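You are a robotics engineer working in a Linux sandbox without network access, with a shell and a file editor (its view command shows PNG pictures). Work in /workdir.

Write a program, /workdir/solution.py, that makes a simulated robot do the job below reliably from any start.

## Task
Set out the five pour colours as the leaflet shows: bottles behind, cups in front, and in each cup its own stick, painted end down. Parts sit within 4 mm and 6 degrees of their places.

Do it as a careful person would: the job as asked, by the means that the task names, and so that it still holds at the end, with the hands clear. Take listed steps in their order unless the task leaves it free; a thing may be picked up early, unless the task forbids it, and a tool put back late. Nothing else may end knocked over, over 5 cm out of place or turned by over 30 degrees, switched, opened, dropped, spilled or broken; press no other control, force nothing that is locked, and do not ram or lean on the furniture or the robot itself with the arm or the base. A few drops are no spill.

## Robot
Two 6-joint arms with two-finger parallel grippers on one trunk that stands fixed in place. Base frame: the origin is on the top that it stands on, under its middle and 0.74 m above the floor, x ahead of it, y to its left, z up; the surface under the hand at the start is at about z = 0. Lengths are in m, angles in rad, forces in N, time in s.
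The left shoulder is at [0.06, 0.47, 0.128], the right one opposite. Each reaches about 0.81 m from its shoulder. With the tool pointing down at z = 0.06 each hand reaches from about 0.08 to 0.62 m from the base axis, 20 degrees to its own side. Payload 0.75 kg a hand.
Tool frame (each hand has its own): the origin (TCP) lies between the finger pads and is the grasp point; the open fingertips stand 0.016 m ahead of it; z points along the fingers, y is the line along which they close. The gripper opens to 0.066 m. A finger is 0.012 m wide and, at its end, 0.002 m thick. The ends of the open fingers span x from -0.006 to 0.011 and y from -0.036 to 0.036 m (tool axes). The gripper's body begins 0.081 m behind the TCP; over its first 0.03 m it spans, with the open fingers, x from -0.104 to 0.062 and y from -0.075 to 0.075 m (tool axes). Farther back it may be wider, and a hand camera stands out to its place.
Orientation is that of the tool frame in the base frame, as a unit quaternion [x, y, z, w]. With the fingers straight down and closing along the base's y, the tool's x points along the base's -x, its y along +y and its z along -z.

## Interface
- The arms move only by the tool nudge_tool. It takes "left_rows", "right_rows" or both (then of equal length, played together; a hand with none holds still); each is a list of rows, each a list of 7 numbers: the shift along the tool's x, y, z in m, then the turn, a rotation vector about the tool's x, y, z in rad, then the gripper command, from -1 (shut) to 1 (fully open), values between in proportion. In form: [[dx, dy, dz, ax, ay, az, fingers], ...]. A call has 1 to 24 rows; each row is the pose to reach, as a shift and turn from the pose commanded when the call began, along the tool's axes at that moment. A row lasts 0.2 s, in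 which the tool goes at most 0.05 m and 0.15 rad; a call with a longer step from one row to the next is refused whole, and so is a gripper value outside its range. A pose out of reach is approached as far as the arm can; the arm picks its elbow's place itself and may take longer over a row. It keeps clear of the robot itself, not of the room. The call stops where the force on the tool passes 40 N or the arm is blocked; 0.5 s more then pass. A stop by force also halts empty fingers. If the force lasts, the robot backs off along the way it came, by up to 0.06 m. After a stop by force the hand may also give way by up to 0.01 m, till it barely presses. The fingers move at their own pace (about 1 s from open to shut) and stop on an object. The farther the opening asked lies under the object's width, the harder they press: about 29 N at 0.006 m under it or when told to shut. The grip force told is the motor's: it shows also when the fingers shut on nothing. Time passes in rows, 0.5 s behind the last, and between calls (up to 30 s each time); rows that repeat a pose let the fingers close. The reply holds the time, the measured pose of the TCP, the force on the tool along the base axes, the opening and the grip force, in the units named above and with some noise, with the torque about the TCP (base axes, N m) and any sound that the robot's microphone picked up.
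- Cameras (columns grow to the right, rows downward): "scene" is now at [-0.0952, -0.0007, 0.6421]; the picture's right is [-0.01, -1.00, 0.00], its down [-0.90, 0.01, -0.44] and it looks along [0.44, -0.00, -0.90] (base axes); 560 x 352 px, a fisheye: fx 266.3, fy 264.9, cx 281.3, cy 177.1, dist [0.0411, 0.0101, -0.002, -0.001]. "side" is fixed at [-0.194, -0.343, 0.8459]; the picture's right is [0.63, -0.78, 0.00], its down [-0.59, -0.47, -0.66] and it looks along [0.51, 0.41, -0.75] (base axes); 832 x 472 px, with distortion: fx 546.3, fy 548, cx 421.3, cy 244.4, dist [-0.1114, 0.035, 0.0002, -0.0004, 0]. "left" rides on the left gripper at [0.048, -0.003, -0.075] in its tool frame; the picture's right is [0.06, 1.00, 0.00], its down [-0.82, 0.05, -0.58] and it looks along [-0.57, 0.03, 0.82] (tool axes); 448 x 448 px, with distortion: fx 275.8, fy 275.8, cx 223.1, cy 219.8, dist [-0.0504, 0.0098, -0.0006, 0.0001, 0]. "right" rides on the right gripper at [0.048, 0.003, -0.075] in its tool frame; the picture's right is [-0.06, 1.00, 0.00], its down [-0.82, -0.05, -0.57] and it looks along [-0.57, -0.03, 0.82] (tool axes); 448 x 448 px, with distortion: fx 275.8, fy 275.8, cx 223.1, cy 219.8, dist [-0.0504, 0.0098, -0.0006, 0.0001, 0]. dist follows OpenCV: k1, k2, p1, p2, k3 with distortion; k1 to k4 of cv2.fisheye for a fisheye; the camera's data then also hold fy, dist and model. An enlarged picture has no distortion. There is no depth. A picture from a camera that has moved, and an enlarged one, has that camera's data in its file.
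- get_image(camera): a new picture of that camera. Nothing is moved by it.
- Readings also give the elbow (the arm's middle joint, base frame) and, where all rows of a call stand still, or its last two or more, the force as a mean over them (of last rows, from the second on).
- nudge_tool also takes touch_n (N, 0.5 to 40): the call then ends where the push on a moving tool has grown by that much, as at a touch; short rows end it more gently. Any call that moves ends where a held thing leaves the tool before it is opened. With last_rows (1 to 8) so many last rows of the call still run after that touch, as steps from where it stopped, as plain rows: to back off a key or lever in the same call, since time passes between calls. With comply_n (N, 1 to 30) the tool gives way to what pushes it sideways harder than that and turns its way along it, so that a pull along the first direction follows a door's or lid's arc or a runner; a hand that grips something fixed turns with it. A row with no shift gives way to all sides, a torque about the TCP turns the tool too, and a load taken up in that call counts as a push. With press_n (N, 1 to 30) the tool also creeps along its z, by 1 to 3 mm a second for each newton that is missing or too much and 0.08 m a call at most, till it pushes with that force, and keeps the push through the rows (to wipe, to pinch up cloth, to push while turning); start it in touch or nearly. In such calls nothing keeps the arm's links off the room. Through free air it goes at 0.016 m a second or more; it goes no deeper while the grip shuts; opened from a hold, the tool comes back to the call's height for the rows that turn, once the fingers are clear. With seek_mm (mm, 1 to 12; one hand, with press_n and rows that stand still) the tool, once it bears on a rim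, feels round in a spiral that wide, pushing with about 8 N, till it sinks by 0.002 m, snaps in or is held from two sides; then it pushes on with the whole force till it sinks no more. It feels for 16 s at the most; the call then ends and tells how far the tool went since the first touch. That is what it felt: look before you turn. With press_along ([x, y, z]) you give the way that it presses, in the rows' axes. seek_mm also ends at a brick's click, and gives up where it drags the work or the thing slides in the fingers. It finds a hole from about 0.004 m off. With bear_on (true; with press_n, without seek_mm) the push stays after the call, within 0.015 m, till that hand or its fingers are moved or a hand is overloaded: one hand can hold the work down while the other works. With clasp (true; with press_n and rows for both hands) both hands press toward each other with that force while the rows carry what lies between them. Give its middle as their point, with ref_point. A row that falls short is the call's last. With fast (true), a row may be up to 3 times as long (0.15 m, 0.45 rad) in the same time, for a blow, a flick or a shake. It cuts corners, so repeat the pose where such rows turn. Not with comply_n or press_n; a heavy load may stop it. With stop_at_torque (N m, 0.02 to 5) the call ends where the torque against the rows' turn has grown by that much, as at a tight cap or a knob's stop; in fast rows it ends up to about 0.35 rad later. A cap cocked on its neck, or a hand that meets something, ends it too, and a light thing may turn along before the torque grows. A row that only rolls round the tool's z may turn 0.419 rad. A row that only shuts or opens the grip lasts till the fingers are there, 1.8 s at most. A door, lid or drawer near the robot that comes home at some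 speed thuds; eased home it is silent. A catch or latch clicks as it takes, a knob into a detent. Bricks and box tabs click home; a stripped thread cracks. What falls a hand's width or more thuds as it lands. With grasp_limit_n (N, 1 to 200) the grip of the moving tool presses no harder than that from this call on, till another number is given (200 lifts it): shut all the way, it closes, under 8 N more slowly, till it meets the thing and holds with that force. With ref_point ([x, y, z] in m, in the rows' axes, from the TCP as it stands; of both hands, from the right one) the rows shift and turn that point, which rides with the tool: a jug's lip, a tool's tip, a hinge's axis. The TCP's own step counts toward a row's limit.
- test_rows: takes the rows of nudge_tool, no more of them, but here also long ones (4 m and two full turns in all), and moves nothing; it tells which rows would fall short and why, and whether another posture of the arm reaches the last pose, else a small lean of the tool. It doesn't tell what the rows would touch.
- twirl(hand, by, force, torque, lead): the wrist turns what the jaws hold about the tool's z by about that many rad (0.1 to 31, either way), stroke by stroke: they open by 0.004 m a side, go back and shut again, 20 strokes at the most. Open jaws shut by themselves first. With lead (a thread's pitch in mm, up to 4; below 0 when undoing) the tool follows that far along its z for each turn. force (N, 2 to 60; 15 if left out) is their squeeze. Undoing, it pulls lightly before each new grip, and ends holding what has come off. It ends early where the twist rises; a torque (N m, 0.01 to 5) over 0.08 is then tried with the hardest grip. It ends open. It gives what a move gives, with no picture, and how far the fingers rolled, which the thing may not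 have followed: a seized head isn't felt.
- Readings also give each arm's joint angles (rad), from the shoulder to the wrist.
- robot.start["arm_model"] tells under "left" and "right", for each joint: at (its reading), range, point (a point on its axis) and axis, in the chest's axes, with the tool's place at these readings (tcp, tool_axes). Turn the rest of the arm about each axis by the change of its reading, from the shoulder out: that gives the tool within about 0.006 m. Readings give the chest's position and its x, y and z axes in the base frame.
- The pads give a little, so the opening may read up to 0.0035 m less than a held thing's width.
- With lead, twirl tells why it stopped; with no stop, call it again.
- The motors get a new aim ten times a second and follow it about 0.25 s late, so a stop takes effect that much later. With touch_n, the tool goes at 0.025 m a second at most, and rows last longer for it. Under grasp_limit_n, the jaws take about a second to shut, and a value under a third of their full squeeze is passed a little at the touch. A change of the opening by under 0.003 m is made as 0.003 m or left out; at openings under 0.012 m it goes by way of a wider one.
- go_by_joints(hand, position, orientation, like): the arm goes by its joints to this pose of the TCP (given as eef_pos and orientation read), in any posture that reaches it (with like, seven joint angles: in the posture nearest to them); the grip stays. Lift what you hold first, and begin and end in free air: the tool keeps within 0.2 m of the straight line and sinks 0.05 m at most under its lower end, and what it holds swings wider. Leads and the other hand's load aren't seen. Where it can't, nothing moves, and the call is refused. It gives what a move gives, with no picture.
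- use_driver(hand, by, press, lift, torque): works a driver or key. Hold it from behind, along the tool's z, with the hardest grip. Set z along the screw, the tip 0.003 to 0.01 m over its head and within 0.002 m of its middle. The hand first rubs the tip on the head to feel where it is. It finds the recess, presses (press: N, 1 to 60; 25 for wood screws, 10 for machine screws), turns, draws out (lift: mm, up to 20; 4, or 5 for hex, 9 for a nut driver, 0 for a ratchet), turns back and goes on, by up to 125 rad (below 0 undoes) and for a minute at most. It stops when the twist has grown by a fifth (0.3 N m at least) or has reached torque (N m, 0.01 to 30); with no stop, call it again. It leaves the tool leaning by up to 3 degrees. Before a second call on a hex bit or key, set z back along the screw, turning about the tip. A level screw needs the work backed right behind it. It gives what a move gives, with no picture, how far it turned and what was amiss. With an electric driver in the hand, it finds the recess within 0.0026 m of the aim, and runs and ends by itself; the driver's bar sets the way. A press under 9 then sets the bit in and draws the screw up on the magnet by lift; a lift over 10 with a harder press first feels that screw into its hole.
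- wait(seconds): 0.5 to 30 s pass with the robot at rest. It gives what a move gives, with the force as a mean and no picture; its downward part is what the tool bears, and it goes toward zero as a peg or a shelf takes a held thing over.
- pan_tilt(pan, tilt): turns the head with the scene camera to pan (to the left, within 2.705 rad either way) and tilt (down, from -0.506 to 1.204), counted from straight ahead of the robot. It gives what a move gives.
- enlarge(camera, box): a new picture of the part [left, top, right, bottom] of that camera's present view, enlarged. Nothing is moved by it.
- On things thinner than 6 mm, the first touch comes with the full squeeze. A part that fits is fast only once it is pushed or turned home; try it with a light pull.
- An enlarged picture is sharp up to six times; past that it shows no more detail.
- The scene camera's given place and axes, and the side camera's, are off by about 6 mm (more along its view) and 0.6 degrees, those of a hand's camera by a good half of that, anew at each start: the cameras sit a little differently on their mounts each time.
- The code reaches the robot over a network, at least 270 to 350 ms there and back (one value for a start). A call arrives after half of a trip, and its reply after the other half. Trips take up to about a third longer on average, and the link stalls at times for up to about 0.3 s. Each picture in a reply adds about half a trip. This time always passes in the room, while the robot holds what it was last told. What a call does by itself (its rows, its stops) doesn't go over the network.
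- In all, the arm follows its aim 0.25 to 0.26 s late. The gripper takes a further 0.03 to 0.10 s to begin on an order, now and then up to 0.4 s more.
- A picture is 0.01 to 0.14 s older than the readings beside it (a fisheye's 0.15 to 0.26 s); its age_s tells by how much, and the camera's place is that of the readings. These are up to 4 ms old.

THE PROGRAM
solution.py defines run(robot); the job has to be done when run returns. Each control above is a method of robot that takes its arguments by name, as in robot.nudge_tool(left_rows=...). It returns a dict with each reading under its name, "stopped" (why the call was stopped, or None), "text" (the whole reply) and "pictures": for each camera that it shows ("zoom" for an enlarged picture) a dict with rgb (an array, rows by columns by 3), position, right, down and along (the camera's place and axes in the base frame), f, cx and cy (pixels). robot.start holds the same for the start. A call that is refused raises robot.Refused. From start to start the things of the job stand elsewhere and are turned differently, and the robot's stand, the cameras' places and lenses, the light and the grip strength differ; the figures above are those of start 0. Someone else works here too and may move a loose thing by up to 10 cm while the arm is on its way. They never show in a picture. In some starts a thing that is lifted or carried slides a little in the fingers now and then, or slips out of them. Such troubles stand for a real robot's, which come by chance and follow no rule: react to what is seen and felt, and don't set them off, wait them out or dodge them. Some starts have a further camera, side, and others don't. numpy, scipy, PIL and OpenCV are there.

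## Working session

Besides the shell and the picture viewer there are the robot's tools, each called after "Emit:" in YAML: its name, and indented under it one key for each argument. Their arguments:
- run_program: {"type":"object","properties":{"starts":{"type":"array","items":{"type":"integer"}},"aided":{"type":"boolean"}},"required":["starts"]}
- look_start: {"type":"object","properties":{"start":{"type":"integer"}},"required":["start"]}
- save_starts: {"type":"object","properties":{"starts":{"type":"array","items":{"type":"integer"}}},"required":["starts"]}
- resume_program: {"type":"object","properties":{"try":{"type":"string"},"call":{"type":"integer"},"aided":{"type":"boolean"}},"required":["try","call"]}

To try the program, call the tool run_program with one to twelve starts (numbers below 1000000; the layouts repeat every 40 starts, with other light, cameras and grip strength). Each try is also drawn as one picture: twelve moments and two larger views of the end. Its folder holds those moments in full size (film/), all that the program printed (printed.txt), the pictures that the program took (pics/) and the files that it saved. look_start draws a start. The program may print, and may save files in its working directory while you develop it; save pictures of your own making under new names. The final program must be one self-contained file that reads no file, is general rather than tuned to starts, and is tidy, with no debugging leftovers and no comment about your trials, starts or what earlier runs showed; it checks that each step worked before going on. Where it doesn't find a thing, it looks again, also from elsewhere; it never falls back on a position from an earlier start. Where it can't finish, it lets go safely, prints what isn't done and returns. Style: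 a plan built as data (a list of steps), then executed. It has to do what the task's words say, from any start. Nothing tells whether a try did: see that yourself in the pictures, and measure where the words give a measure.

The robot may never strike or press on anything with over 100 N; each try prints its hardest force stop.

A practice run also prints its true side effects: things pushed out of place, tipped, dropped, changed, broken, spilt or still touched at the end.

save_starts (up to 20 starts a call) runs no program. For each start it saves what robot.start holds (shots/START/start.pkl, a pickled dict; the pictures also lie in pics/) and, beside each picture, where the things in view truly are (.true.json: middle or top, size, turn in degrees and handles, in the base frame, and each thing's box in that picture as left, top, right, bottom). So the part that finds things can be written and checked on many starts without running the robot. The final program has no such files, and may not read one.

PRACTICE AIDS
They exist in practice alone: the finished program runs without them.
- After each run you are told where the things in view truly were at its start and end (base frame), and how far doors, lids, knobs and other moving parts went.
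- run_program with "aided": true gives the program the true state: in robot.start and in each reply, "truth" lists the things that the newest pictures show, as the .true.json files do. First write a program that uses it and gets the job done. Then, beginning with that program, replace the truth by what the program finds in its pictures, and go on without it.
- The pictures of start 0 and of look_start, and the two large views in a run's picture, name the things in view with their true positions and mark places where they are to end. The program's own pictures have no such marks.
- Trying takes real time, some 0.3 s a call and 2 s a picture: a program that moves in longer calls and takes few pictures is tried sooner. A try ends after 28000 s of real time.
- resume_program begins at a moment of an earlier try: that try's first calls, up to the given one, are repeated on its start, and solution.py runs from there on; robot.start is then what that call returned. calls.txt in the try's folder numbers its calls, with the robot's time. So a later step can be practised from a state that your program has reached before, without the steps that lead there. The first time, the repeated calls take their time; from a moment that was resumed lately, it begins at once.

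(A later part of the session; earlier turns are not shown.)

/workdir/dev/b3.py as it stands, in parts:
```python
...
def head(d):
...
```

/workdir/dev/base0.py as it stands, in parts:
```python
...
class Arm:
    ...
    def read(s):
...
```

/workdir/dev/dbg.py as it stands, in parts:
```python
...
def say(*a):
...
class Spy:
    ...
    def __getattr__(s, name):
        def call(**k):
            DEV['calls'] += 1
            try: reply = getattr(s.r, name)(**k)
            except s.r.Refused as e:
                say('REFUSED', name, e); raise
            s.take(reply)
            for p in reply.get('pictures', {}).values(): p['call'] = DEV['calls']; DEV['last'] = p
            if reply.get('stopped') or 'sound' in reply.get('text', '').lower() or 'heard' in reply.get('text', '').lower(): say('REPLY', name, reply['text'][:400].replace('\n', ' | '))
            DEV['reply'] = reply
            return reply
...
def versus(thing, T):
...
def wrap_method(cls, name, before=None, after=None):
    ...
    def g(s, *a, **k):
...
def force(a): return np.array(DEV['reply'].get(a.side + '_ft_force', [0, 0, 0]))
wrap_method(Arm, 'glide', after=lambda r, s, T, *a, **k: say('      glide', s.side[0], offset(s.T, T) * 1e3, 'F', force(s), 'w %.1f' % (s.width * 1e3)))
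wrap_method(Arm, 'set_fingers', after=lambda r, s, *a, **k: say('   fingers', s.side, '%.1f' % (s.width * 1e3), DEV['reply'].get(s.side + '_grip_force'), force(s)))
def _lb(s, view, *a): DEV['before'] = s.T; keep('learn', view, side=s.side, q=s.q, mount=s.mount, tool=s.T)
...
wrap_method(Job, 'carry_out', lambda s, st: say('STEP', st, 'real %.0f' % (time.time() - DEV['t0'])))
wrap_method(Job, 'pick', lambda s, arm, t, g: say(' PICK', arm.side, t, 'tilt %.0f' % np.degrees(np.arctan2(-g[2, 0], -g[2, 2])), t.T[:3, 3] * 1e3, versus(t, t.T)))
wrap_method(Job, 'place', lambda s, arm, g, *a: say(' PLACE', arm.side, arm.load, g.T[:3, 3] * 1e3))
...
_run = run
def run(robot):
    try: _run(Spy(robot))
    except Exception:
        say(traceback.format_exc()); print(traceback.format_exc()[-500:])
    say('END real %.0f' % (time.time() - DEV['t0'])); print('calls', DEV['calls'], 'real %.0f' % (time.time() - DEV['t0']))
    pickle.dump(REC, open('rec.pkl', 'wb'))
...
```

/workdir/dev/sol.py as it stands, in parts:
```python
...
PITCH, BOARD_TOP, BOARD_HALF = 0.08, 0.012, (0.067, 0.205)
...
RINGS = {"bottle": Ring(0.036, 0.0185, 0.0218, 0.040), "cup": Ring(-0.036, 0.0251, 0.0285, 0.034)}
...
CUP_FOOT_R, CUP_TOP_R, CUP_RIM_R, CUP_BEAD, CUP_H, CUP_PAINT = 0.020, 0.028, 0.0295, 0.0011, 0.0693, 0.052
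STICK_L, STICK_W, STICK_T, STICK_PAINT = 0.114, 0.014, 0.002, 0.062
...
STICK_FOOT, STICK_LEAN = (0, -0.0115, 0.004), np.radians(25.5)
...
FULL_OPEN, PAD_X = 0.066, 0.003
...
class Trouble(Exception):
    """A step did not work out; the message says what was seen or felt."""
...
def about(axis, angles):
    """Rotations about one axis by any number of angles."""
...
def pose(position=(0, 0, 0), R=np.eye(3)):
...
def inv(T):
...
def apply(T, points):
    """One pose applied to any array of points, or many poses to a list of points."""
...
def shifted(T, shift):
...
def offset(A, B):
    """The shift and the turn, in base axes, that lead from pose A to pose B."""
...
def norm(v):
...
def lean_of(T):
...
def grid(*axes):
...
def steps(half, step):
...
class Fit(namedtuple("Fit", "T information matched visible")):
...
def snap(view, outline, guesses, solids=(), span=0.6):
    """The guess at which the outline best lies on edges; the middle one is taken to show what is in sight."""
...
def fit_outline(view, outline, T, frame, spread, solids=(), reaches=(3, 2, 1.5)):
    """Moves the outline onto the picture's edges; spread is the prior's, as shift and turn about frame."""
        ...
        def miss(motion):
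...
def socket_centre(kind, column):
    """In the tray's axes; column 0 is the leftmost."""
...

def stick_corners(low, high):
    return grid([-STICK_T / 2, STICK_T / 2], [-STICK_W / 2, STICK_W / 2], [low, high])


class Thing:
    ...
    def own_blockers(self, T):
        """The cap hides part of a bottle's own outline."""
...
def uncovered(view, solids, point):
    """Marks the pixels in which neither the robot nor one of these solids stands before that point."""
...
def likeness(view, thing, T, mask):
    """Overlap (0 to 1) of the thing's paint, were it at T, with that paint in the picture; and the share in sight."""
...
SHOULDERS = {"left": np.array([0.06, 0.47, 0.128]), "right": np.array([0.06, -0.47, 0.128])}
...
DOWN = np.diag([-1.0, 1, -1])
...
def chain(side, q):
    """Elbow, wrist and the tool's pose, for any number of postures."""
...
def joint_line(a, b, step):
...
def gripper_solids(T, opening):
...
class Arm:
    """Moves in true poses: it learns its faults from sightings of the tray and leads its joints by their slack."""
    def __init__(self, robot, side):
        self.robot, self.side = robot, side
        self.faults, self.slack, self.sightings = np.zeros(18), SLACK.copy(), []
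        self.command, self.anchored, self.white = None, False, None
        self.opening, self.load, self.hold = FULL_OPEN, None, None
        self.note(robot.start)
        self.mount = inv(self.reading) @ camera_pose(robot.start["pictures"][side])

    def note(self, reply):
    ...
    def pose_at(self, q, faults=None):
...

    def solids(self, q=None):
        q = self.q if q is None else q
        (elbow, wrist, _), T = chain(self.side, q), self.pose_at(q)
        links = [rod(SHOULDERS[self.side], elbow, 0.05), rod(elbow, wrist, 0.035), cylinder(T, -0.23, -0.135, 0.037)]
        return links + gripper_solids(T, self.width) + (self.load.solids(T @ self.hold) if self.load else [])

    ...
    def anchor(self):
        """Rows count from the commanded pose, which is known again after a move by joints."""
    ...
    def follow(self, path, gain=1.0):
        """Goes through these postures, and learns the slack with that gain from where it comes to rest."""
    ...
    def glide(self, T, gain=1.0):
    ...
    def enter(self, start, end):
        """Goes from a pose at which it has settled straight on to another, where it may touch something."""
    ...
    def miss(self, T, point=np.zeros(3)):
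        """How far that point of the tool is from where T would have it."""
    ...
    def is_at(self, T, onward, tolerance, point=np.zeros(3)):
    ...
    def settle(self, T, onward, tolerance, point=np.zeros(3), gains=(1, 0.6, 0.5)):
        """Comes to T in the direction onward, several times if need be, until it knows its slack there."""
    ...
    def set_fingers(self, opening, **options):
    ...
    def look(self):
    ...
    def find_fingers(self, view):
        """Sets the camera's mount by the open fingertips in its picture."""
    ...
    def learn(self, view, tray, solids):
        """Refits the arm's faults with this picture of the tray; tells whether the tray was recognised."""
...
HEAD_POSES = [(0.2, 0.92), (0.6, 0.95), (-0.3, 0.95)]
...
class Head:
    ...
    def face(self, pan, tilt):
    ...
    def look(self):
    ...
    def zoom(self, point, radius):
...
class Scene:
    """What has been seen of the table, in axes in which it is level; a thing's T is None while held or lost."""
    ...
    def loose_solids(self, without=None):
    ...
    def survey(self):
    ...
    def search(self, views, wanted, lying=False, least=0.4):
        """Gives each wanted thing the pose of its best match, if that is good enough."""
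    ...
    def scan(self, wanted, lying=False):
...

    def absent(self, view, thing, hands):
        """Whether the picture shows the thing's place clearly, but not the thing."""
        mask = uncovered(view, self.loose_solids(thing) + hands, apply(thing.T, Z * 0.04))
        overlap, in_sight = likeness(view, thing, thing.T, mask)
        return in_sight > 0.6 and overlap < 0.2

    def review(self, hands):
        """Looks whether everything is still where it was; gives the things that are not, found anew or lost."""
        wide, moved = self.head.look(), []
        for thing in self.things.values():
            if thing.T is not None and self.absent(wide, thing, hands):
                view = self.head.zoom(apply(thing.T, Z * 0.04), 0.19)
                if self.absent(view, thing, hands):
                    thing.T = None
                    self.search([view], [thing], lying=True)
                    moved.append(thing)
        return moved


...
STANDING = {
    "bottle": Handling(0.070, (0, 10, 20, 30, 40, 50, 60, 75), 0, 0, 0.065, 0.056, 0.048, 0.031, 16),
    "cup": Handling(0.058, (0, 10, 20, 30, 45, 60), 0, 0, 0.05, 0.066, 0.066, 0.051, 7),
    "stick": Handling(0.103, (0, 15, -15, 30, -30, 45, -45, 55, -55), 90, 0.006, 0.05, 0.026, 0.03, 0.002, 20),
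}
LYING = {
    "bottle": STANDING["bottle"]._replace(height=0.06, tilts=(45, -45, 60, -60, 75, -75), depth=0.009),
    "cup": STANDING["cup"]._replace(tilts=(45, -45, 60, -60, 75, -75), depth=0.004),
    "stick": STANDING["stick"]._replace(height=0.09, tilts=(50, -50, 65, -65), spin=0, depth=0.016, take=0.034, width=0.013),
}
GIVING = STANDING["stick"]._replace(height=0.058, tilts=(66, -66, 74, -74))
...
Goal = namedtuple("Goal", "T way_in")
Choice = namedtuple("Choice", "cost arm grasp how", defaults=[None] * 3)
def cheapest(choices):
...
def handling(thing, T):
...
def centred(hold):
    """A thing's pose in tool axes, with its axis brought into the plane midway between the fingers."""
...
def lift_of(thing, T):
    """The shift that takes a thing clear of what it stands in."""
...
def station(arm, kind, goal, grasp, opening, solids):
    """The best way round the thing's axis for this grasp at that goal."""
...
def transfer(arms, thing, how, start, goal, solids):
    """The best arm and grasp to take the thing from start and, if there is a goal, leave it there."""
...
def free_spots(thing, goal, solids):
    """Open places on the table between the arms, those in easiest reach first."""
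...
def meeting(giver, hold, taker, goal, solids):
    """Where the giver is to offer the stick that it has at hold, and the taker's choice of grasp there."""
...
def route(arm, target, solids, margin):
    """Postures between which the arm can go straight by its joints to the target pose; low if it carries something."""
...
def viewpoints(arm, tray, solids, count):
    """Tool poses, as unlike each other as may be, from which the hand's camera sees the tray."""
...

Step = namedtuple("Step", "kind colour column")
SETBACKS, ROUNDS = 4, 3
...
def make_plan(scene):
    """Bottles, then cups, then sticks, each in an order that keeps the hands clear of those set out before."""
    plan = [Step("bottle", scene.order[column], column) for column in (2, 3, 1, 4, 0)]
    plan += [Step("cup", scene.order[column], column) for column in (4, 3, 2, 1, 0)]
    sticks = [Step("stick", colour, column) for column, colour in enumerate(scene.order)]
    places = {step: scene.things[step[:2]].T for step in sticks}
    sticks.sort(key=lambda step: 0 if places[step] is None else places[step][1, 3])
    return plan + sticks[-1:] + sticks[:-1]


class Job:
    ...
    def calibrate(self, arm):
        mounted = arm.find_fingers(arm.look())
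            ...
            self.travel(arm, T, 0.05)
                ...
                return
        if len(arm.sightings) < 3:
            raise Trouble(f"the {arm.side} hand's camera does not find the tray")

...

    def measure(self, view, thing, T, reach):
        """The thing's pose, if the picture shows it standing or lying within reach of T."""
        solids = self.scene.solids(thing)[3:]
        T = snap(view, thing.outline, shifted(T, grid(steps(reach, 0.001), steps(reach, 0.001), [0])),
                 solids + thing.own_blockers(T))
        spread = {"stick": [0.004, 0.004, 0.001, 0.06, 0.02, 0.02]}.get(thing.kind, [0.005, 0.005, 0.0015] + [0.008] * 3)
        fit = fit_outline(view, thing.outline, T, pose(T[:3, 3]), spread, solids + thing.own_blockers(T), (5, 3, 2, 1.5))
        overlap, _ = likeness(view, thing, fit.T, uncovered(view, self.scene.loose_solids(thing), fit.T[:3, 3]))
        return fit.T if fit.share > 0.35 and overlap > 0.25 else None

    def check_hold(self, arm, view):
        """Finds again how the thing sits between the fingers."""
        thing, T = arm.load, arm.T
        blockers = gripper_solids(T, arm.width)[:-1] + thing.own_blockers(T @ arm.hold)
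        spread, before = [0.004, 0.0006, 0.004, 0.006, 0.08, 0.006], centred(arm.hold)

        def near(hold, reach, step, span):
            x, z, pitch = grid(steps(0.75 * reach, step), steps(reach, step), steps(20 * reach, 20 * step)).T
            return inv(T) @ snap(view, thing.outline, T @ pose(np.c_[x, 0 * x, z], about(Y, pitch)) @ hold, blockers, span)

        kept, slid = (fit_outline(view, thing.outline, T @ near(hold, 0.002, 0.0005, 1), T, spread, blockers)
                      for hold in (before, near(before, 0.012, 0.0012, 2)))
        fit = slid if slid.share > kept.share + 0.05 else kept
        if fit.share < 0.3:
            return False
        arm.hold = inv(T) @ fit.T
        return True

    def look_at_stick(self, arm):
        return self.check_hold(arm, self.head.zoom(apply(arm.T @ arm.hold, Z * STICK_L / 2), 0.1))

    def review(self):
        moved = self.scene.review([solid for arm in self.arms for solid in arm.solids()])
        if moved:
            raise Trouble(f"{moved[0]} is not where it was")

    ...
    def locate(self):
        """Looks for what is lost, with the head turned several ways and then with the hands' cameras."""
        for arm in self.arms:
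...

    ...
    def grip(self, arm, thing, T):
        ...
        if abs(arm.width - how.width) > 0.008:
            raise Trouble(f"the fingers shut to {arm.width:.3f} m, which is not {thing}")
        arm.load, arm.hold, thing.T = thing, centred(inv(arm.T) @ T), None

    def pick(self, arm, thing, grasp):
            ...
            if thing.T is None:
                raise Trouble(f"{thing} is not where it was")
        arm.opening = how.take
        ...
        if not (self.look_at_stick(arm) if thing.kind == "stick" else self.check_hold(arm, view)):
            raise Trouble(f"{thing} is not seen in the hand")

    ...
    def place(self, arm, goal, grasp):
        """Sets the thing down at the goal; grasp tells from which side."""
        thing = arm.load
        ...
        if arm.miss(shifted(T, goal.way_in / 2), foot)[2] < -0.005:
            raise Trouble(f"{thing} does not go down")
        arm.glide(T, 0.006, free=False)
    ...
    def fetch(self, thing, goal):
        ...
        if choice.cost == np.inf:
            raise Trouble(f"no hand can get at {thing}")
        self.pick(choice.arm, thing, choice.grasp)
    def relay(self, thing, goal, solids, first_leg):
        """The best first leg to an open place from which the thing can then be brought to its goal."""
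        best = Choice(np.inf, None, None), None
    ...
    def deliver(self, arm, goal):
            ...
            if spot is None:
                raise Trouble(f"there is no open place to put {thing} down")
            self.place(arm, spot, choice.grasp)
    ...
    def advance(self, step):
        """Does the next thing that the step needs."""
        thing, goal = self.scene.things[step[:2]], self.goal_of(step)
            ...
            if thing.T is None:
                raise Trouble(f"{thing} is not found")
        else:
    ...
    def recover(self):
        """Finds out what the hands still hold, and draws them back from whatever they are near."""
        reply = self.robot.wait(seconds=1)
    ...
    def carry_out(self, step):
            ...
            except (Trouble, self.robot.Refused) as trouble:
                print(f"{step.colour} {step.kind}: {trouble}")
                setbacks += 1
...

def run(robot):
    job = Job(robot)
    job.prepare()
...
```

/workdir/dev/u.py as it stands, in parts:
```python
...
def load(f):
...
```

```bash
cd /workdir/dev; sed -i 's/^GIVING = .*/GIVING = STANDING["stick"]._replace(height=0.056, tilts=(62, -62, 70, -70))/' src/70_planning.py
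python3 - <<'E'
def sub(f,a,b,n=1):
    s=open(f).read(); assert s.count(a)>=1,(f,a); open(f,'w').write(s.replace(a,b) if n==0 else s.replace(a,b,n))
def cut(f,a,b,new):
    s=open(f).read(); i=s.index(a); j=s.index(b,i) if b else len(s); open(f,'w').write(s[:i]+new+s[j:])
f='src/60_finding.py'
sub(f,'''    def absent(self''','''    def measure(self, view, thing, T, reach):
        """The thing's pose, if the picture shows it standing or lying within reach of T."""
        solids = self.solids(thing)[3:] + thing.own_blockers(T)
        T = snap(view, thing.outline, shifted(T, grid(steps(reach, 0.001), steps(reach, 0.001), [0])), solids)
        if lean_of(T) > 0.8:
            spread = [0.005, 0.005, 0.0015, 0.02, 0.02, 0.15]
        else:
            spread = [0.004, 0.004, 0.001, 0.06, 0.02, 0.02] if thing.kind == "stick" else [0.005, 0.005, 0.0015] + [0.008] * 3
        fit = fit_outline(view, thing.outline, T, pose(T[:3, 3]), spread, solids, (5, 3, 2, 1.5))
        overlap, _ = likeness(view, thing, fit.T, uncovered(view, self.loose_solids(thing), fit.T[:3, 3]))
        return fit.T if fit.share > 0.35 and overlap > 0.15 else None

    def in_cup(self, stick):
        cup = self.things["cup", stick.colour].T
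        return stick.kind == "stick" and cup is not None and norm((stick.T - cup)[:2, 3]) < CUP_FOOT_R

    def measure_in_cup(self, stick):
        """The stick's pose, if the head sees it leaning in its cup."""
        cup = self.things["cup", stick.colour]
        view = self.head.zoom(apply(cup.T, Z * 0.07), 0.1)
        foot, solids, fits = pose(cup.T[:3, 3], self.tray[:3, :3]), cup.solids()[:1], []
        x, y, tilt = grid(steps(0.004, 0.001), steps(0.004, 0.001), steps(0.06, 0.02)).T
        for heading in np.radians([0, *np.outer(np.arange(12, 181, 12), [1, -1]).ravel()]):
            guesses = foot @ pose(R=about(Z, heading)) @ pose(np.c_[x, y, 0 * x], about(X, tilt)) @ leaning_stick()
            T = snap(view, stick.outline, guesses, solids, 1)
            fits.append(fit_outline(view, stick.outline, T, pose(T[:3, 3]), [0.003, 0.003, 0.0005, 0.04, 0.04, 0.04], solids))
            if fits[-1].share > 0.85:
                break
        best = max(fits, key=lambda fit: fit.share)
        return best.T if best.share > 0.65 else None

    def absent(self''')
sub(f,'if thing.T is not None and self.absent(wide, thing, hands):','if thing.T is not None and not self.in_cup(thing) and self.absent(wide, thing, hands):')
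sub('src/30_shapes.py','''def stick_corners''','''def leaning_stick():
    """A stick's pose in its cup as the leaflet draws it: leaning to the left, face up."""
    return pose(STICK_FOOT, about(X, -STICK_LEAN) @ about(Z, np.pi / 2))


def stick_corners''')
sub('src/50_arm.py','self.opening, self.load, self.hold = FULL_OPEN, None, None','self.opening, self.load, self.hold, self.how = FULL_OPEN, None, None, None')
E
cat > src/80_job.py <<'E'
# ---------------------------------------------------------------- the job

Step = namedtuple("Step", "kind colour column")
SETBACKS, ROUNDS = 6, 3
LOOKOUTS = [(0.3, 0.55), (0.5, 0.35), (0.25, 0.2), (0.45, 0.05)]


def make_plan(scene):
    """Bottles, then cups, then sticks, each in an order that keeps the hands clear of those set out before."""
    plan = [Step("bottle", scene.order[column], column) for column in (2, 3, 1, 4, 0)]
    plan += [Step("cup", scene.order[column], column) for column in (4, 3, 2, 1, 0)]
    sticks = [Step("stick", colour, column) for column, colour in enumerate(scene.order)]
    places = {step: scene.things[step[:2]].T for step in sticks}
    sticks.sort(key=lambda step: 0 if places[step] is None else places[step][1, 3])
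    return plan + sticks[-1:] + sticks[:-1]


class Job:
    def __init__(self, robot):
        self.robot = robot
        self.arms = [Arm(robot, side) for side in SHOULDERS]
        self.head = Head(robot)
        self.scene = Scene(self.head)
        self.sought = []

    def other(self, arm):
        return self.arms[1 - self.arms.index(arm)]

    def holder(self, thing):
        return next((arm for arm in self.arms if arm.load is thing), None)

    def obstacles(self, arm, without=None):
        return self.scene.solids(without) + self.other(arm).solids()

    def goal_of(self, step):
        tray, socket = self.scene.tray, socket_centre("bottle" if step.kind == "bottle" else "cup", step.column)
        if step.kind != "stick":
            return Goal(tray @ pose(socket), Z * (RINGS[step.kind].top - BOARD_TOP + 0.008))
        if self.is_done(step._replace(kind="cup")):
            socket[:2] = apply(inv(tray), self.scene.things["cup", step.colour].T[:3, 3])[:2]
        return Goal(tray @ pose(socket) @ leaning_stick(), tray[:3, :3] @ [0, 0.012, 0.075])

    # ---- getting about

    def travel(self, arm, T, margin=0.022):
        if not arm.anchored:
            arm.anchor()
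        stops = route(arm, T, self.obstacles(arm), margin)
        legs = [np.r_[joint_line(a, b, 0.03), [b]] for a, b in zip(stops, stops[1:]) if abs(b - a).max() > 1e-4]
        if legs:
            arm.follow(np.concatenate(legs))

    def park(self, *arms):
        for arm in arms:
            T = pose(SHOULDERS[arm.side] * [0, 1.1, 0] + [0.25, 0, 0.28], DOWN)
            if norm(arm.miss(T)) > 0.05:
                self.travel(arm, T, 0.035)

    def prepare(self):
        self.park(*self.arms)
        self.scene.survey()
        for arm in self.arms:
            self.calibrate(arm)
            self.park(arm)

    def calibrate(self, arm):
        mounted = arm.find_fingers(arm.look())
        for T in viewpoints(arm, self.scene.tray, self.obstacles(arm), 9):
            self.travel(arm, T, 0.05)
            view = arm.look()
            mounted = mounted or arm.find_fingers(view)
            arm.learn(view, self.scene.tray, self.scene.loose_solids())
            if mounted and len(arm.sightings) >= 5:
                return
        if len(arm.sightings) < 3:
            raise Trouble(f"the {arm.side} hand's camera does not find the tray")

    # ---- looking

    def check_hold(self, arm, view):
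        """Finds again how the thing sits between the fingers; gives None if it is out of sight, else whether it is there."""
        thing, T = arm.load, arm.T
        if thing.kind == "stick":
            blockers, enough = [solid for each in self.arms for solid in each.solids(loaded=False)], 0.6
        else:
            blockers, enough = gripper_solids(T, arm.width)[:-1] + thing.own_blockers(T @ arm.hold), 0.3
        spread, before = [0.004, 0.0006, 0.004, 0.006, 0.08, 0.006], centred(arm.hold)

        def near(hold, reach, step, span):
            x, z, pitch = grid(steps(0.75 * reach, step), steps(reach, step), steps(20 * reach, 20 * step)).T
            return inv(T) @ snap(view, thing.outline, T @ pose(np.c_[x, 0 * x, z], about(Y, pitch)) @ hold, blockers, span)

        kept, slid = (fit_outline(view, thing.outline, T @ near(hold, 0.002, 0.0005, 1), T, spread, blockers)
                      for hold in (before, near(before, 0.012, 0.0012, 2)))
        if kept.visible < 24:
            return None
        fit = slid if slid.share > kept.share + 0.05 and slid.matched > kept.matched else kept
        if fit.share > enough:
            arm.hold = inv(T) @ fit.T
        return fit.share > enough

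    def look_at_load(self, arm, view=None):
        """A stick is edge-on to the hand's camera, so the head looks at it."""
        if arm.load.kind == "stick":
            view = self.head.zoom(apply(arm.T @ arm.hold, Z * STICK_L / 2), 0.1)
        return self.check_hold(arm, view or arm.look())

    def review(self):
        moved = self.scene.review([solid for arm in self.arms for solid in arm.solids()])
        if moved:
            raise Trouble(f"{moved[0]} is not where it was")

    def lost(self):
        return [thing for thing in self.scene.things.values() if thing.T is None and not self.holder(thing)]

    def locate(self):
        """Looks for what is lost, with the head turned several ways and then with the hands' cameras."""
        self.park(*self.arms)
        for pan, tilt in HEAD_POSES:
            if self.lost():
                self.head.face(pan, tilt)
                self.scene.scan(self.lost(), lying=True)
        self.head.face(*HEAD_POSES[0])
        for stick in self.lost():
            if stick.kind == "stick" and self.scene.things["cup", stick.colour].T is not None:
                stick.T = self.scene.measure_in_cup(stick)
        for arm in self.arms:
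            for x, y in LOOKOUTS:
                if self.lost() and not arm.load:
                    arm.opening = FULL_OPEN
                    self.travel(arm, pose([x, y * np.sign(SHOULDERS[arm.side][1]), 0.27], DOWN), 0.04)
                    self.scene.search([arm.look()], self.lost(), lying=True)
            self.park(arm)
        self.sought = self.lost()

    # ---- skills

    def take(self, arm, thing, T, choice):
        """From the pose before it, closes in on the thing that is at T and shuts the fingers on it."""
        how, tool = choice.how, T @ choice.grasp
        arm.enter(tool @ pose(-Z * how.approach * 0.8), tool)
        if not arm.is_at(tool, tool[:3, 2], 0.002):
            arm.settle(tool, tool[:3, 2], 0.002, gains=(0.6, 0.5))
        arm.set_fingers(0, grasp_limit_n=how.squeeze)
        if abs(arm.width - how.width) > 0.007:
            raise Trouble(f"the fingers shut to {arm.width:.3f} m, which is not {thing}")
        arm.load, arm.hold, arm.how, thing.T = thing, centred(inv(arm.T) @ T), how, None

    def approach(self, arm, T, choice):
        tool = T @ choice.grasp
        arm.opening = choice.how.take
        self.travel(arm, tool @ pose(-Z * choice.how.approach))
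        arm.settle(tool @ pose(-Z * choice.how.approach * 0.8), tool[:3, 2], 0.0015, gains=(1, 0.6))

    def pick(self, thing, choice):
        arm = choice.arm
        self.approach(arm, thing.T, choice)
        self.review()
        if thing.kind != "stick" or choice.how is LYING["stick"]:
            thing.T = self.scene.measure(arm.look(), thing, thing.T, 0.012)
            if thing.T is None:
                raise Trouble(f"{thing} is not where it was")
        lift = lift_of(thing, thing.T)
        self.take(arm, thing, thing.T, choice)
        raised = shifted(arm.T, lift)
        arm.glide(raised)
        if arm.miss(raised)[2] > 0.005:
            arm.glide(raised)
        if self.look_at_load(arm) is False:
            raise Trouble(f"{thing} is not seen in the hand")

    def release(self, arm):
        arm.load = None
        arm.set_fingers(arm.how.leave)
        arm.glide(arm.T @ pose(-Z * arm.how.approach))

    def place(self, arm, goal, grasp):
        """Sets the thing down at the goal; grasp tells from which side."""
        thing, target, down = arm.load, goal.T @ grasp @ arm.hold, -goal.way_in
        self.travel(arm, shifted(target @ inv(arm.hold), goal.way_in + 0.01 * Z))
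        for attempt in range(4):
            view = arm.look()
            self.look_at_load(arm, view)
            arm.learn(view, self.scene.tray, self.scene.loose_solids() + thing.solids(arm.T @ arm.hold))
            T, foot = target @ inv(arm.hold), arm.hold[:3, 3]
            if attempt and arm.is_at(shifted(T, -down), down, 0.003, foot):
                break
            arm.settle(shifted(T, -down), down, 0.001, foot)
        if thing.kind == "stick":
            T = shifted(T, 0.002 * Z)
        halfway = shifted(T, -down / 2)
        arm.enter(shifted(T, -down), halfway)
        if arm.miss(halfway, foot)[2] > -0.005:
            arm.glide(T, 0)
        if arm.miss(T, foot)[2] < -0.006:
            raise Trouble(f"{thing} does not go down")
        if thing.kind == "stick" and not arm.is_at(T, down, 0.0013, foot):
            arm.settle(T, down, 0.0013, foot, gains=(0.6, 0.5))
        thing.T = arm.T @ arm.hold
        self.release(arm)
        if thing.kind != "stick":
            thing.T = self.scene.measure(arm.look(), thing, target, 0.004)
        elif self.scene.in_cup(thing):
            self.park(*self.arms)
            thing.T = self.scene.measure_in_cup(thing)
        else:
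            thing.T = None

    def hand_over(self, giver, goal):
        taker, stick = self.other(giver), giver.load
        choice, place = meeting(giver, giver.hold, taker, goal, self.scene.solids())
        if place is None:
            raise Trouble(f"the hands find no place to pass {stick}")
        self.travel(giver, place @ inv(giver.hold))
        if self.look_at_load(giver) is False:
            raise Trouble(f"{stick} is not seen in the hand")
        T = giver.T @ giver.hold
        self.approach(taker, T, choice)
        self.take(taker, stick, T, choice)
        self.release(giver)
        self.park(giver)
        if self.look_at_load(taker) is False:
            raise Trouble(f"{stick} is not seen in the hand")

    # ---- deciding

    def fetch(self, thing, goal):
        if thing.kind == "stick":
            self.park(*self.arms)
        self.review()
        if thing.kind == "stick" and not self.scene.in_cup(thing):
            thing.T = self.scene.measure(self.head.zoom(apply(thing.T, Z * 0.05), 0.12), thing, thing.T, 0.005)
            if thing.T is None:
                raise Trouble(f"{thing} is not where it was")
        solids, how = self.scene.solids(thing), handling(thing, thing.T)
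        choice = transfer(self.arms, thing, how, thing.T, goal, solids)
        if choice.cost > (3.2 if thing.kind == "stick" else 1.2):
            if thing.kind == "stick":
                relay = transfer(self.arms[1:], thing, GIVING, thing.T, None, solids)
            else:
                relay, _ = self.relay(thing, goal, solids, lambda spot: transfer(self.arms, thing, how, thing.T, spot, solids))
            choice = cheapest([choice, relay._replace(cost=relay.cost + 0.8)])
        if choice.cost == np.inf:
            raise Trouble(f"no hand can get at {thing}")
        self.park(self.other(choice.arm))
        self.pick(thing, choice)

    def relay(self, thing, goal, solids, first_leg):
        """The best first leg to an open place from which the thing can then be brought to its goal."""
        best = Choice(np.inf), None
        for spot in free_spots(thing, goal, solids):
            choice = first_leg(spot)
            if choice.cost < best[0].cost:
                cost = choice.cost + transfer(self.arms, thing, STANDING[thing.kind], spot.T, goal, solids).cost
                best = (choice._replace(cost=cost), spot) if cost < best[0].cost else best
            if best[0].cost < 0.7:
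                break
        return best

    def leaving(self, arm, goal):
        return station(arm, arm.load.kind, goal, inv(arm.hold), arm.how.leave, self.obstacles(arm))

    def deliver(self, arm, goal):
        thing, choice = arm.load, self.leaving(arm, goal)
        if choice.cost < np.inf:
            self.place(arm, goal, choice.grasp)
        elif thing.kind == "stick":
            self.hand_over(arm, goal)
        else:
            choice, spot = self.relay(thing, goal, self.scene.solids(), lambda spot: self.leaving(arm, spot))
            if spot is None:
                raise Trouble(f"there is no open place to put {thing} down")
            self.place(arm, spot, choice.grasp)

    def put_aside(self, arm):
        """Frees the hand by leaving what it holds on the table."""
        for spot in free_spots(arm.load, Goal(arm.T, None), self.scene.solids()):
            choice = self.leaving(arm, spot)
            if choice.cost < np.inf:
                return self.place(arm, spot, choice.grasp)
        raise Trouble(f"there is no open place to put {arm.load} down")

    def is_done(self, step):
        T, goal = self.scene.things[step[:2]].T, self.goal_of(step).T
        if T is None:
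            return False
        return norm(apply(T, 0.05 * Z) - apply(goal, 0.05 * Z)) < 0.005 and norm(T[:3, 2] - goal[:3, 2]) < np.radians(7)

    def advance(self, step):
        """Does the next thing that the step needs."""
        thing, goal = self.scene.things[step[:2]], self.goal_of(step)
        if self.holder(thing):
            return self.deliver(self.holder(thing), goal)
        for arm in self.arms:
            if arm.load:
                return self.put_aside(arm)
        if thing.T is None or set(self.lost()) - set(self.sought):
            self.locate()
            if thing.T is None:
                raise Trouble(f"{thing} is not found")
        else:
            self.fetch(thing, goal)

    def recover(self):
        """Finds out what the hands still hold, and draws them back from whatever they are near."""
        reply = self.robot.wait(seconds=1)
        for arm in self.arms:
            arm.note(reply)
            if arm.load and not self.still_held(arm):
                arm.load = None
            try:
                if not arm.load and arm.opening == 0:
                    arm.set_fingers(min(arm.width + 0.025, FULL_OPEN))
                if arm.T[2, 3] < 0.17:
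                    arm.glide(shifted(arm.T, 0.04 * Z) if arm.load else arm.T @ pose(-0.05 * Z))
            except Trouble as trouble:
                print(trouble)

    def still_held(self, arm):
        if arm.how.width < 0.005:
            return self.look_at_load(arm) is not False
        return arm.width > arm.how.width / 2

    def persist(self, what, done, action):
        """Repeats the action till done, recovering from a few setbacks on the way."""
        setbacks = 0
        for _ in range(2 * SETBACKS):
            if done() or setbacks == SETBACKS:
                return
            try:
                action()
            except (Trouble, self.robot.Refused) as trouble:
                print(f"{what}: {trouble}")
                setbacks += 1
                self.recover()

    def carry_out(self, step):
        if step.kind != "stick" or self.is_done(step._replace(kind="cup")):
            self.persist(f"{step.colour} {step.kind}", lambda: self.is_done(step), lambda: self.advance(step))

    def inspect(self):
        """Clears the hands away and looks the whole table over."""
        for arm in self.arms:
            self.persist("letting go", lambda: not arm.load, lambda: self.put_aside(arm))
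        self.park(*self.arms)
        self.scene.review([solid for arm in self.arms for solid in arm.solids()])
        for thing in self.scene.things.values():
            if thing.T is not None and self.scene.in_cup(thing):
                thing.T = self.scene.measure_in_cup(thing)


def run(robot):
    job = Job(robot)
    job.prepare()
    plan = make_plan(job.scene)
    for _ in range(ROUNDS):
        for step in plan:
            job.carry_out(step)
        job.inspect()
        undone = [step for step in plan if not job.is_done(step)]
        if not undone:
            break
    for step in undone:
        print(f"Not done: the {step.colour} {step.kind} is not in its place.")
E
python3 - <<'E'
def sub(f,a,b,n=1):
    s=open(f).read(); assert s.count(a)>=1,(f,a); open(f,'w').write(s.replace(a,b) if n==0 else s.replace(a,b,n))
f='/workdir/dev/src/50_arm.py'
sub(f,'''    def solids(self, q=None):
        q = self.q if q is None else q
        (elbow, wrist, _), T = chain(self.side, q), self.pose_at(q)''','''    def solids(self, loaded=True):
        (elbow, wrist, _), T = chain(self.side, self.q), self.T''')
sub(f,'if self.load else [])','if self.load and loaded else [])')
f='/workdir/dev/dbg.py'
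sub(f,"say('REPLY', name, reply['text'][:400].replace('\\n', ' | '))","say('REPLY', name, 'STOPPED', reply.get('stopped'), [l for l in reply['text'].split('\\n') if not l.startswith(('left_', 'right_', 'chest', 'head', 'clock'))][:6].__repr__()[:500])")
sub(f,"wrap_method(Job, 'pick', lambda s, arm, t, g: say(' PICK', arm.side, t, 'tilt %.0f' % np.degrees(np.arctan2(-g[2, 0], -g[2, 2])),","wrap_method(Job, 'pick', lambda s, t, c: say(' PICK', c.arm.side, t, 'tilt %.0f cost %.1f' % (np.degrees(np.arctan2(-c.grasp[2, 0], -c.grasp[2, 2])), c.cost),")
sub(f,"wrap_method(Arm, 'set_fingers'","""wrap_method(Arm, 'enter', after=lambda r, s, A, T: say('      enter', s.side[0], offset(s.T, T) * 1e3, 'F', force(s), 'w %.1f' % (s.width * 1e3)))
wrap_method(Arm, 'settle', after=lambda r, s, T, *a, **k: say('      settle', s.side[0], offset(s.T, T) * 1e3, 'F', force(s), 'w %.1f' % (s.width * 1e3)))
wrap_method(Scene, 'measure_in_cup', after=lambda r, s, t: say('   INCUP', t, None if r is None else (r[:3, 3] - s.things['cup', t.colour].T[:3, 3]) * 1e3, versus(t, r), DEV['truth'].get(('stick', t.colour), {}).get('yaw')))
wrap_method(Arm, 'set_fingers'""")
sub(f,"    _run(Spy(robot))" if False else "def run(robot):\n    try: _run(Spy(robot))","""def _shut(s, arm):
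    for i in range(2):
        arm.set_fingers(0, grasp_limit_n=20); arm.set_fingers(FULL_OPEN if i else 0.026)
if os.path.exists('/workdir/dev/shut.txt'): wrap_method(Job, 'calibrate', _shut)
def run(robot):
    try: _run(Spy(robot))""")
E
touch shut.txt; python3 build.py dbg; python3 -m pyflakes sol.py 2>&1 | head; python3 hs.py 011_start6 | cut -c1-150 | tail -12
```

```text
python3.13: No module named pyflakes
011_start6 437 vio 1 45 0.96 [ 0.4 -0.4  2.3] | 1 45 0.96 [ 0.4 -0.4  2.3] | 1 46 0.96 [ 0.6 -0.3  1.7] | 1 45 0.96 [ 0.4 -0.4  2.4]
011_start6 444 vio 1 53 1.00 [-0.7  0.4  2.5] | 1 53 1.00 [-0.8  0.4  2.7] | 1 53 1.00 [-0.6  0.4  2.4] | 1 53 1.00 [-0.7  0.4  2.5]
011_start6 469 cop 1 60 0.94 [ 0.9 -0.5 -1.7] | 1 60 0.94 [ 0.9 -0.5 -1.7] | 1 60 0.94 [ 0.8 -0.5 -1.7] | 1 60 0.94 [ 0.9 -0.5 -1.7]
011_start6 473 cop 1 56 0.97 [ 0.2 -0.  -0.5] | 1 56 0.97 [ 0.2  0.  -0.6] | 1 56 0.97 [ 0.2  0.  -0.5] | 1 56 0.97 [ 0.1 -0.  -0.4]
011_start6 480 cop 1 32 0.97 [ 0.1 -0.8  1.9] | 1 32 0.97 [ 0.1 -0.8  1.8] | 1 32 0.97 [ 0.1 -0.8  1.8] | 1 32 0.97 [ 0.  -0.8  2. ]
011_start6 484 cop 1 46 0.98 [-0.8 -0.6  3.8] | 1 46 0.98 [-0.8 -0.6  3.8] | 1 46 0.98 [-0.8 -0.6  3.9] | 1 46 0.98 [-0.8 -0.6  4. ]
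011_start6 492 cop 1 55 1.00 [ 0.5 -0.8  1.7] | 1 55 1.00 [ 0.5 -0.8  1.7] | 1 55 1.00 [ 0.5 -0.7  1.7] | 1 55 1.00 [ 0.5 -0.8  1.7]
011_start6 519 gol 1 54 0.96 [ 0.2  0.3 -1.6] | 1 54 0.96 [ 0.1  0.3 -1.4] | 1 52 0.91 [ 1.   0.3 -5.7] | 1 52 0.91 [ 1.   0.3 -5.7]
011_start6 524 gol 0 15 0.33 [-0.4  0.4 -1.6] | 0 10 0.24 [-7.8 -0.1 -2.5] | 0 10 0.24 [-3.5 -1.1 -4.8] | 0 18 0.40 [ 1.7  0.4 -1.6]
011_start6 550 ber 1 52 0.95 [ 1.1 -0.5 -2.2] | 1 54 0.96 [ 1.2 -0.5 -2.1] | 1 53 0.95 [ 1.1 -0.5 -2.2] | 1 52 0.95 [ 1.1 -0.5 -2.2]
011_start6 558 ber 1 23 0.96 [ 0.6 -0.2 -1. ] | 1 22 0.92 [ 0.5 -0.1 -0.4] | 1 22 0.92 [ 0.3 -0.1 -0.2] | 1 22 0.92 [ 0.6 -0.2 -0.9]
011_start6 562 ber 1 38 0.93 [ 0.1 -0.   1. ] | 1 36 0.90 [0.1 0.1 1.4] | 1 38 0.93 [ 0.1 -0.   1.1] | 1 38 0.93 [ 0.  -0.1  1. ]
```

```bash
cd /workdir/dev; wc -l src/* /workdir/solution.py; python3 -c "import ast;ast.parse(open('/workdir/solution.py').read());print('ok')"; grep -n "HANDLING\|look_at_stick\|free=" sol.py dbg.py; ls shut.txt resume.txt 2>&1
```

```text
   173 src/10_base.py
   246 src/20_view.py
   189 src/30_shapes.py
    80 src/40_kinematics.py
   189 src/50_arm.py
   256 src/60_finding.py
   165 src/70_planning.py
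   364 src/80_job.py
  1801 /workdir/solution.py
  3463 total
ok
ls: cannot access 'resume.txt': No such file or directory
shut.txt
```

Emit:
run_program:
  starts: [1,7,8,13]
  aided: true

```text
start 1: the program ran to its end; ended at 221 s after 94 calls; force stops 0; side effects: none; picture: runs/014_start1/film.png
truly, at the start (base frame, m): sealed copper bottle middle [0.264, -0.217, 0.052], turned 6.0 degrees; copper class cup middle [0.437, 0.434, 0.035], turned -104.0 degrees; copper tipped stick middle [0.455, -0.083, 0.063], turned -90.0 degrees; sealed teal bottle middle [0.473, -0.218, 0.052], turned 146.0 degrees; teal class cup middle [0.389, 0.533, 0.035], turned -6.0 degrees; teal tipped stick middle [0.455, 0.037, 0.063], turned -90.0 degrees; sealed violet bottle middle [0.337, -0.125, 0.052], turned -88.0 degrees; violet class cup middle [0.448, 0.236, 0.035], turned 35.0 degrees; violet tipped stick middle [0.455, -0.123, 0.063], turned -90.0 degrees; sealed berry bottle middle [0.207, -0.165, 0.052], turned -105.0 degrees; berry class cup middle [0.247, 0.443, 0.035], turned 142.0 degrees; berry tipped stick middle [0.455, 0.002, 0.063], turned -90.0 degrees; sealed gold bottle middle [0.328, -0.184, 0.052], turned 168.0 degrees; gold class cup middle [0.258, 0.589, 0.035], turned -79.0 degrees; gold tipped stick middle [0.455, -0.043, 0.063], turned -90.0 degrees; colours leaflet middle [0.647, 0.106, 0.133], turned -85.0 degrees
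truly, at the end (base frame, m): sealed copper bottle middle [0.264, -0.217, 0.052], turned 6.0 degrees; copper class cup middle [0.437, 0.434, 0.035], turned -104.0 degrees; copper tipped stick middle [0.455, -0.083, 0.063], turned -90.0 degrees; sealed teal bottle middle [0.473, -0.218, 0.052], turned 146.0 degrees; teal class cup middle [0.389, 0.533, 0.035], turned -6.0 degrees; teal tipped stick middle [0.455, 0.037, 0.063], turned -90.0 degrees; sealed violet bottle middle [0.332, 0.149, 0.064], turned -58.0 degrees; violet class cup middle [0.448, 0.236, 0.035], turned 35.0 degrees; violet tipped stick middle [0.455, -0.123, 0.063], turned -90.0 degrees; sealed berry bottle middle [0.207, -0.165, 0.052], turned -105.0 degrees; berry class cup middle [0.247, 0.443, 0.035], turned 142.0 degrees; berry tipped stick middle [0.455, 0.002, 0.063], turned -90.0 degrees; sealed gold bottle middle [0.328, -0.184, 0.052], turned 168.0 degrees; gold class cup middle [0.258, 0.589, 0.035], turned -79.0 degrees; gold tipped stick middle [0.455, -0.043, 0.063], turned -90.0 degrees; colours leaflet middle [0.647, 0.106, 0.133], turned -85.0 degrees
on.py", line 1739, in g
    if before: before(s, *a, **k)
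               ~~~~~~^^^^^^^^^^^^
  File "solution.py", line 1788, in _dump
    os.makedirs('states', exist_ok=True); pickle.dump(d, open('states/%03d_%s_%s.pkl' % (DEV['calls'], st.kind, st.colour), 'wb'))
                                          ~~~~~~~~~~~^^^^^^^^^^^^^^^^^^^^^^^^^^^^^^^^^^^^^^^^^^^^^^^^^^^^^^^^^^^^^^^^^^^^^^^^^^^^^
_pickle.PicklingError: Can't pickle <class '<run_path>.Handling'>: import of module '<run_path>' failed

calls 94 real 147

start 7: the program ran to its end; ended at 210 s after 90 calls; force stops 0; side effects: none; picture: runs/014_start7/film.png
truly, at the start (base frame, m): sealed copper bottle middle [0.189, -0.217, 0.052], turned -92.0 degrees; copper class cup middle [0.501, 0.317, 0.035], turned -85.0 degrees; copper tipped stick middle [0.455, -0.183, 0.063], turned -90.0 degrees; sealed teal bottle middle [0.472, -0.308, 0.052], turned -96.0 degrees; teal class cup middle [0.508, 0.439, 0.035], turned 75.0 degrees; teal tipped stick middle [0.455, -0.063, 0.063], turned -90.0 degrees; sealed violet bottle middle [0.365, -0.216, 0.052], turned -57.0 degrees; violet class cup middle [0.454, 0.188, 0.035], turned 25.0 degrees; violet tipped stick middle [0.455, -0.223, 0.063], turned -90.0 degrees; sealed berry bottle middle [0.256, -0.255, 0.052], turned -80.0 degrees; berry class cup middle [0.192, 0.336, 0.035], turned 86.0 degrees; berry tipped stick middle [0.455, -0.098, 0.063], turned -90.0 degrees; sealed gold bottle middle [0.281, -0.359, 0.052], turned -53.0 degrees; gold class cup middle [0.397, 0.386, 0.035], turned 165.0 degrees; gold tipped stick middle [0.455, -0.143, 0.063], turned -90.0 degrees; kitchen roll middle [0.72, 0.6, 0.115], turned -70.0 degrees
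truly, at the end (base frame, m): sealed copper bottle middle [0.189, -0.217, 0.052], turned -92.0 degrees; copper class cup middle [0.501, 0.317, 0.035], turned -85.0 degrees; copper tipped stick middle [0.455, -0.183, 0.063], turned -90.0 degrees; sealed teal bottle middle [0.472, -0.308, 0.052], turned -96.0 degrees; teal class cup middle [0.508, 0.439, 0.035], turned 75.0 degrees; teal tipped stick middle [0.455, -0.063, 0.063], turned -90.0 degrees; sealed violet bottle middle [0.333, 0.05, 0.064], turned -38.0 degrees; violet class cup middle [0.454, 0.188, 0.035], turned 25.0 degrees; violet tipped stick middle [0.455, -0.223, 0.063], turned -90.0 degrees; sealed berry bottle middle [0.256, -0.255, 0.052], turned -80.0 degrees; berry class cup middle [0.192, 0.336, 0.035], turned 86.0 degrees; berry tipped stick middle [0.455, -0.098, 0.063], turned -90.0 degrees; sealed gold bottle middle [0.281, -0.359, 0.052], turned -53.0 degrees; gold class cup middle [0.397, 0.386, 0.035], turned 165.0 degrees; gold tipped stick middle [0.455, -0.143, 0.063], turned -90.0 degrees; colours leaflet middle [0.645, -0.002, 0.133], turned -83.0 degrees
on.py", line 1739, in g
    if before: before(s, *a, **k)
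               ~~~~~~^^^^^^^^^^^^
  File "solution.py", line 1788, in _dump
    os.makedirs('states', exist_ok=True); pickle.dump(d, open('states/%03d_%s_%s.pkl' % (DEV['calls'], st.kind, st.colour), 'wb'))
                                          ~~~~~~~~~~~^^^^^^^^^^^^^^^^^^^^^^^^^^^^^^^^^^^^^^^^^^^^^^^^^^^^^^^^^^^^^^^^^^^^^^^^^^^^^
_pickle.PicklingError: Can't pickle <class '<run_path>.Handling'>: import of module '<run_path>' failed

calls 90 real 142

start 8: the program ran to its end; ended at 216 s after 90 calls; force stops 0; side effects: none; picture: runs/014_start8/film.png
truly, at the start (base frame, m): sealed copper bottle middle [0.253, -0.334, 0.052], turned -139.0 degrees; copper class cup middle [0.425, 0.339, 0.035], turned 146.0 degrees; copper tipped stick middle [0.455, -0.183, 0.063], turned -90.0 degrees; sealed teal bottle middle [0.448, -0.335, 0.052], turned -145.0 degrees; teal class cup middle [0.38, 0.459, 0.035], turned -106.0 degrees; teal tipped stick middle [0.455, -0.063, 0.063], turned -90.0 degrees; sealed violet bottle middle [0.398, -0.148, 0.052], turned -81.0 degrees; violet class cup middle [0.445, 0.157, 0.035], turned 77.0 degrees; violet tipped stick middle [0.455, -0.223, 0.063], turned -90.0 degrees; sealed berry bottle middle [0.28, -0.201, 0.052], turned -68.0 degrees; berry class cup middle [0.167, 0.321, 0.035], turned 148.0 degrees; berry tipped stick middle [0.455, -0.098, 0.063], turned -90.0 degrees; sealed gold bottle middle [0.363, -0.249, 0.052], turned -146.0 degrees; gold class cup middle [0.322, 0.327, 0.035], turned -175.0 degrees; gold tipped stick middle [0.455, -0.143, 0.063], turned -90.0 degrees; kitchen roll middle [0.72, 0.6, 0.115], turned -70.0 degrees
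truly, at the end (base frame, m): sealed copper bottle middle [0.253, -0.334, 0.052], turned -139.0 degrees; copper class cup middle [0.425, 0.339, 0.035], turned 146.0 degrees; copper tipped stick middle [0.455, -0.183, 0.063], turned -90.0 degrees; sealed teal bottle middle [0.448, -0.335, 0.052], turned -145.0 degrees; teal class cup middle [0.38, 0.459, 0.035], turned -106.0 degrees; teal tipped stick middle [0.455, -0.063, 0.063], turned -90.0 degrees; sealed violet bottle middle [0.333, 0.05, 0.064], turned -40.0 degrees; violet class cup middle [0.445, 0.157, 0.035], turned 77.0 degrees; violet tipped stick middle [0.455, -0.223, 0.063], turned -90.0 degrees; sealed berry bottle middle [0.28, -0.201, 0.052], turned -68.0 degrees; berry class cup middle [0.167, 0.321, 0.035], turned 148.0 degrees; berry tipped stick middle [0.455, -0.098, 0.063], turned -90.0 degrees; sealed gold bottle middle [0.363, -0.249, 0.052], turned -146.0 degrees; gold class cup middle [0.322, 0.327, 0.035], turned -175.0 degrees; gold tipped stick middle [0.455, -0.143, 0.063], turned -90.0 degrees; colours leaflet middle [0.653, 0.208, 0.133], turned -104.0 degrees
on.py", line 1739, in g
    if before: before(s, *a, **k)
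               ~~~~~~^^^^^^^^^^^^
  File "solution.py", line 1788, in _dump
    os.makedirs('states', exist_ok=True); pickle.dump(d, open('states/%03d_%s_%s.pkl' % (DEV['calls'], st.kind, st.colour), 'wb'))
                                          ~~~~~~~~~~~^^^^^^^^^^^^^^^^^^^^^^^^^^^^^^^^^^^^^^^^^^^^^^^^^^^^^^^^^^^^^^^^^^^^^^^^^^^^^
_pickle.PicklingError: Can't pickle <class '<run_path>.Handling'>: import of module '<run_path>' failed

calls 90 real 145

start 13: the program ran to its end; ended at 198 s after 87 calls; force stops 0; side effects: none; picture: runs/014_start13/film.png
truly, at the start (base frame, m): sealed copper bottle middle [0.164, -0.301, 0.052], turned 107.0 degrees; copper class cup middle [0.405, 0.379, 0.035], turned -103.0 degrees; copper tipped stick middle [0.455, -0.133, 0.063], turned -90.0 degrees; sealed teal bottle middle [0.574, -0.178, 0.052], turned 33.0 degrees; teal class cup middle [0.45, 0.48, 0.035], turned -174.0 degrees; teal tipped stick middle [0.455, -0.013, 0.063], turned -90.0 degrees; sealed violet bottle middle [0.397, -0.182, 0.052], turned -104.0 degrees; violet class cup middle [0.446, 0.215, 0.035], turned 45.0 degrees; violet tipped stick middle [0.455, -0.173, 0.063], turned -90.0 degrees; sealed berry bottle middle [0.213, -0.135, 0.052], turned -107.0 degrees; berry class cup middle [0.236, 0.388, 0.035], turned 132.0 degrees; berry tipped stick middle [0.455, -0.048, 0.063], turned -90.0 degrees; sealed gold bottle middle [0.419, -0.281, 0.052], turned -85.0 degrees; gold class cup middle [0.252, 0.537, 0.035], turned 173.0 degrees; gold tipped stick middle [0.455, -0.093, 0.063], turned -90.0 degrees; kitchen roll middle [0.72, 0.65, 0.115], turned -70.0 degrees
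truly, at the end (base frame, m): sealed copper bottle middle [0.164, -0.301, 0.052], turned 107.0 degrees; copper class cup middle [0.405, 0.379, 0.035], turned -103.0 degrees; copper tipped stick middle [0.455, -0.133, 0.063], turned -90.0 degrees; sealed teal bottle middle [0.574, -0.178, 0.052], turned 33.0 degrees; teal class cup middle [0.45, 0.48, 0.035], turned -174.0 degrees; teal tipped stick middle [0.455, -0.013, 0.063], turned -90.0 degrees; sealed violet bottle middle [0.332, 0.101, 0.064], turned -83.0 degrees; violet class cup middle [0.446, 0.215, 0.035], turned 45.0 degrees; violet tipped stick middle [0.455, -0.173, 0.063], turned -90.0 degrees; sealed berry bottle middle [0.213, -0.135, 0.052], turned -107.0 degrees; berry class cup middle [0.236, 0.388, 0.035], turned 132.0 degrees; berry tipped stick middle [0.455, -0.048, 0.063], turned -90.0 degrees; sealed gold bottle middle [0.419, -0.281, 0.052], turned -85.0 degrees; gold class cup middle [0.252, 0.537, 0.035], turned 173.0 degrees; gold tipped stick middle [0.455, -0.093, 0.063], turned -90.0 degrees; colours leaflet middle [0.657, 0.246, 0.133], turned -94.0 degrees
on.py", line 1739, in g
    if before: before(s, *a, **k)
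               ~~~~~~^^^^^^^^^^^^
  File "solution.py", line 1788, in _dump
    os.makedirs('states', exist_ok=True); pickle.dump(d, open('states/%03d_%s_%s.pkl' % (DEV['calls'], st.kind, st.colour), 'wb'))
                                          ~~~~~~~~~~~^^^^^^^^^^^^^^^^^^^^^^^^^^^^^^^^^^^^^^^^^^^^^^^^^^^^^^^^^^^^^^^^^^^^^^^^^^^^^
_pickle.PicklingError: Can't pickle <class '<run_path>.Handling'>: import of module '<run_path>' failed

calls 87 real 136
```

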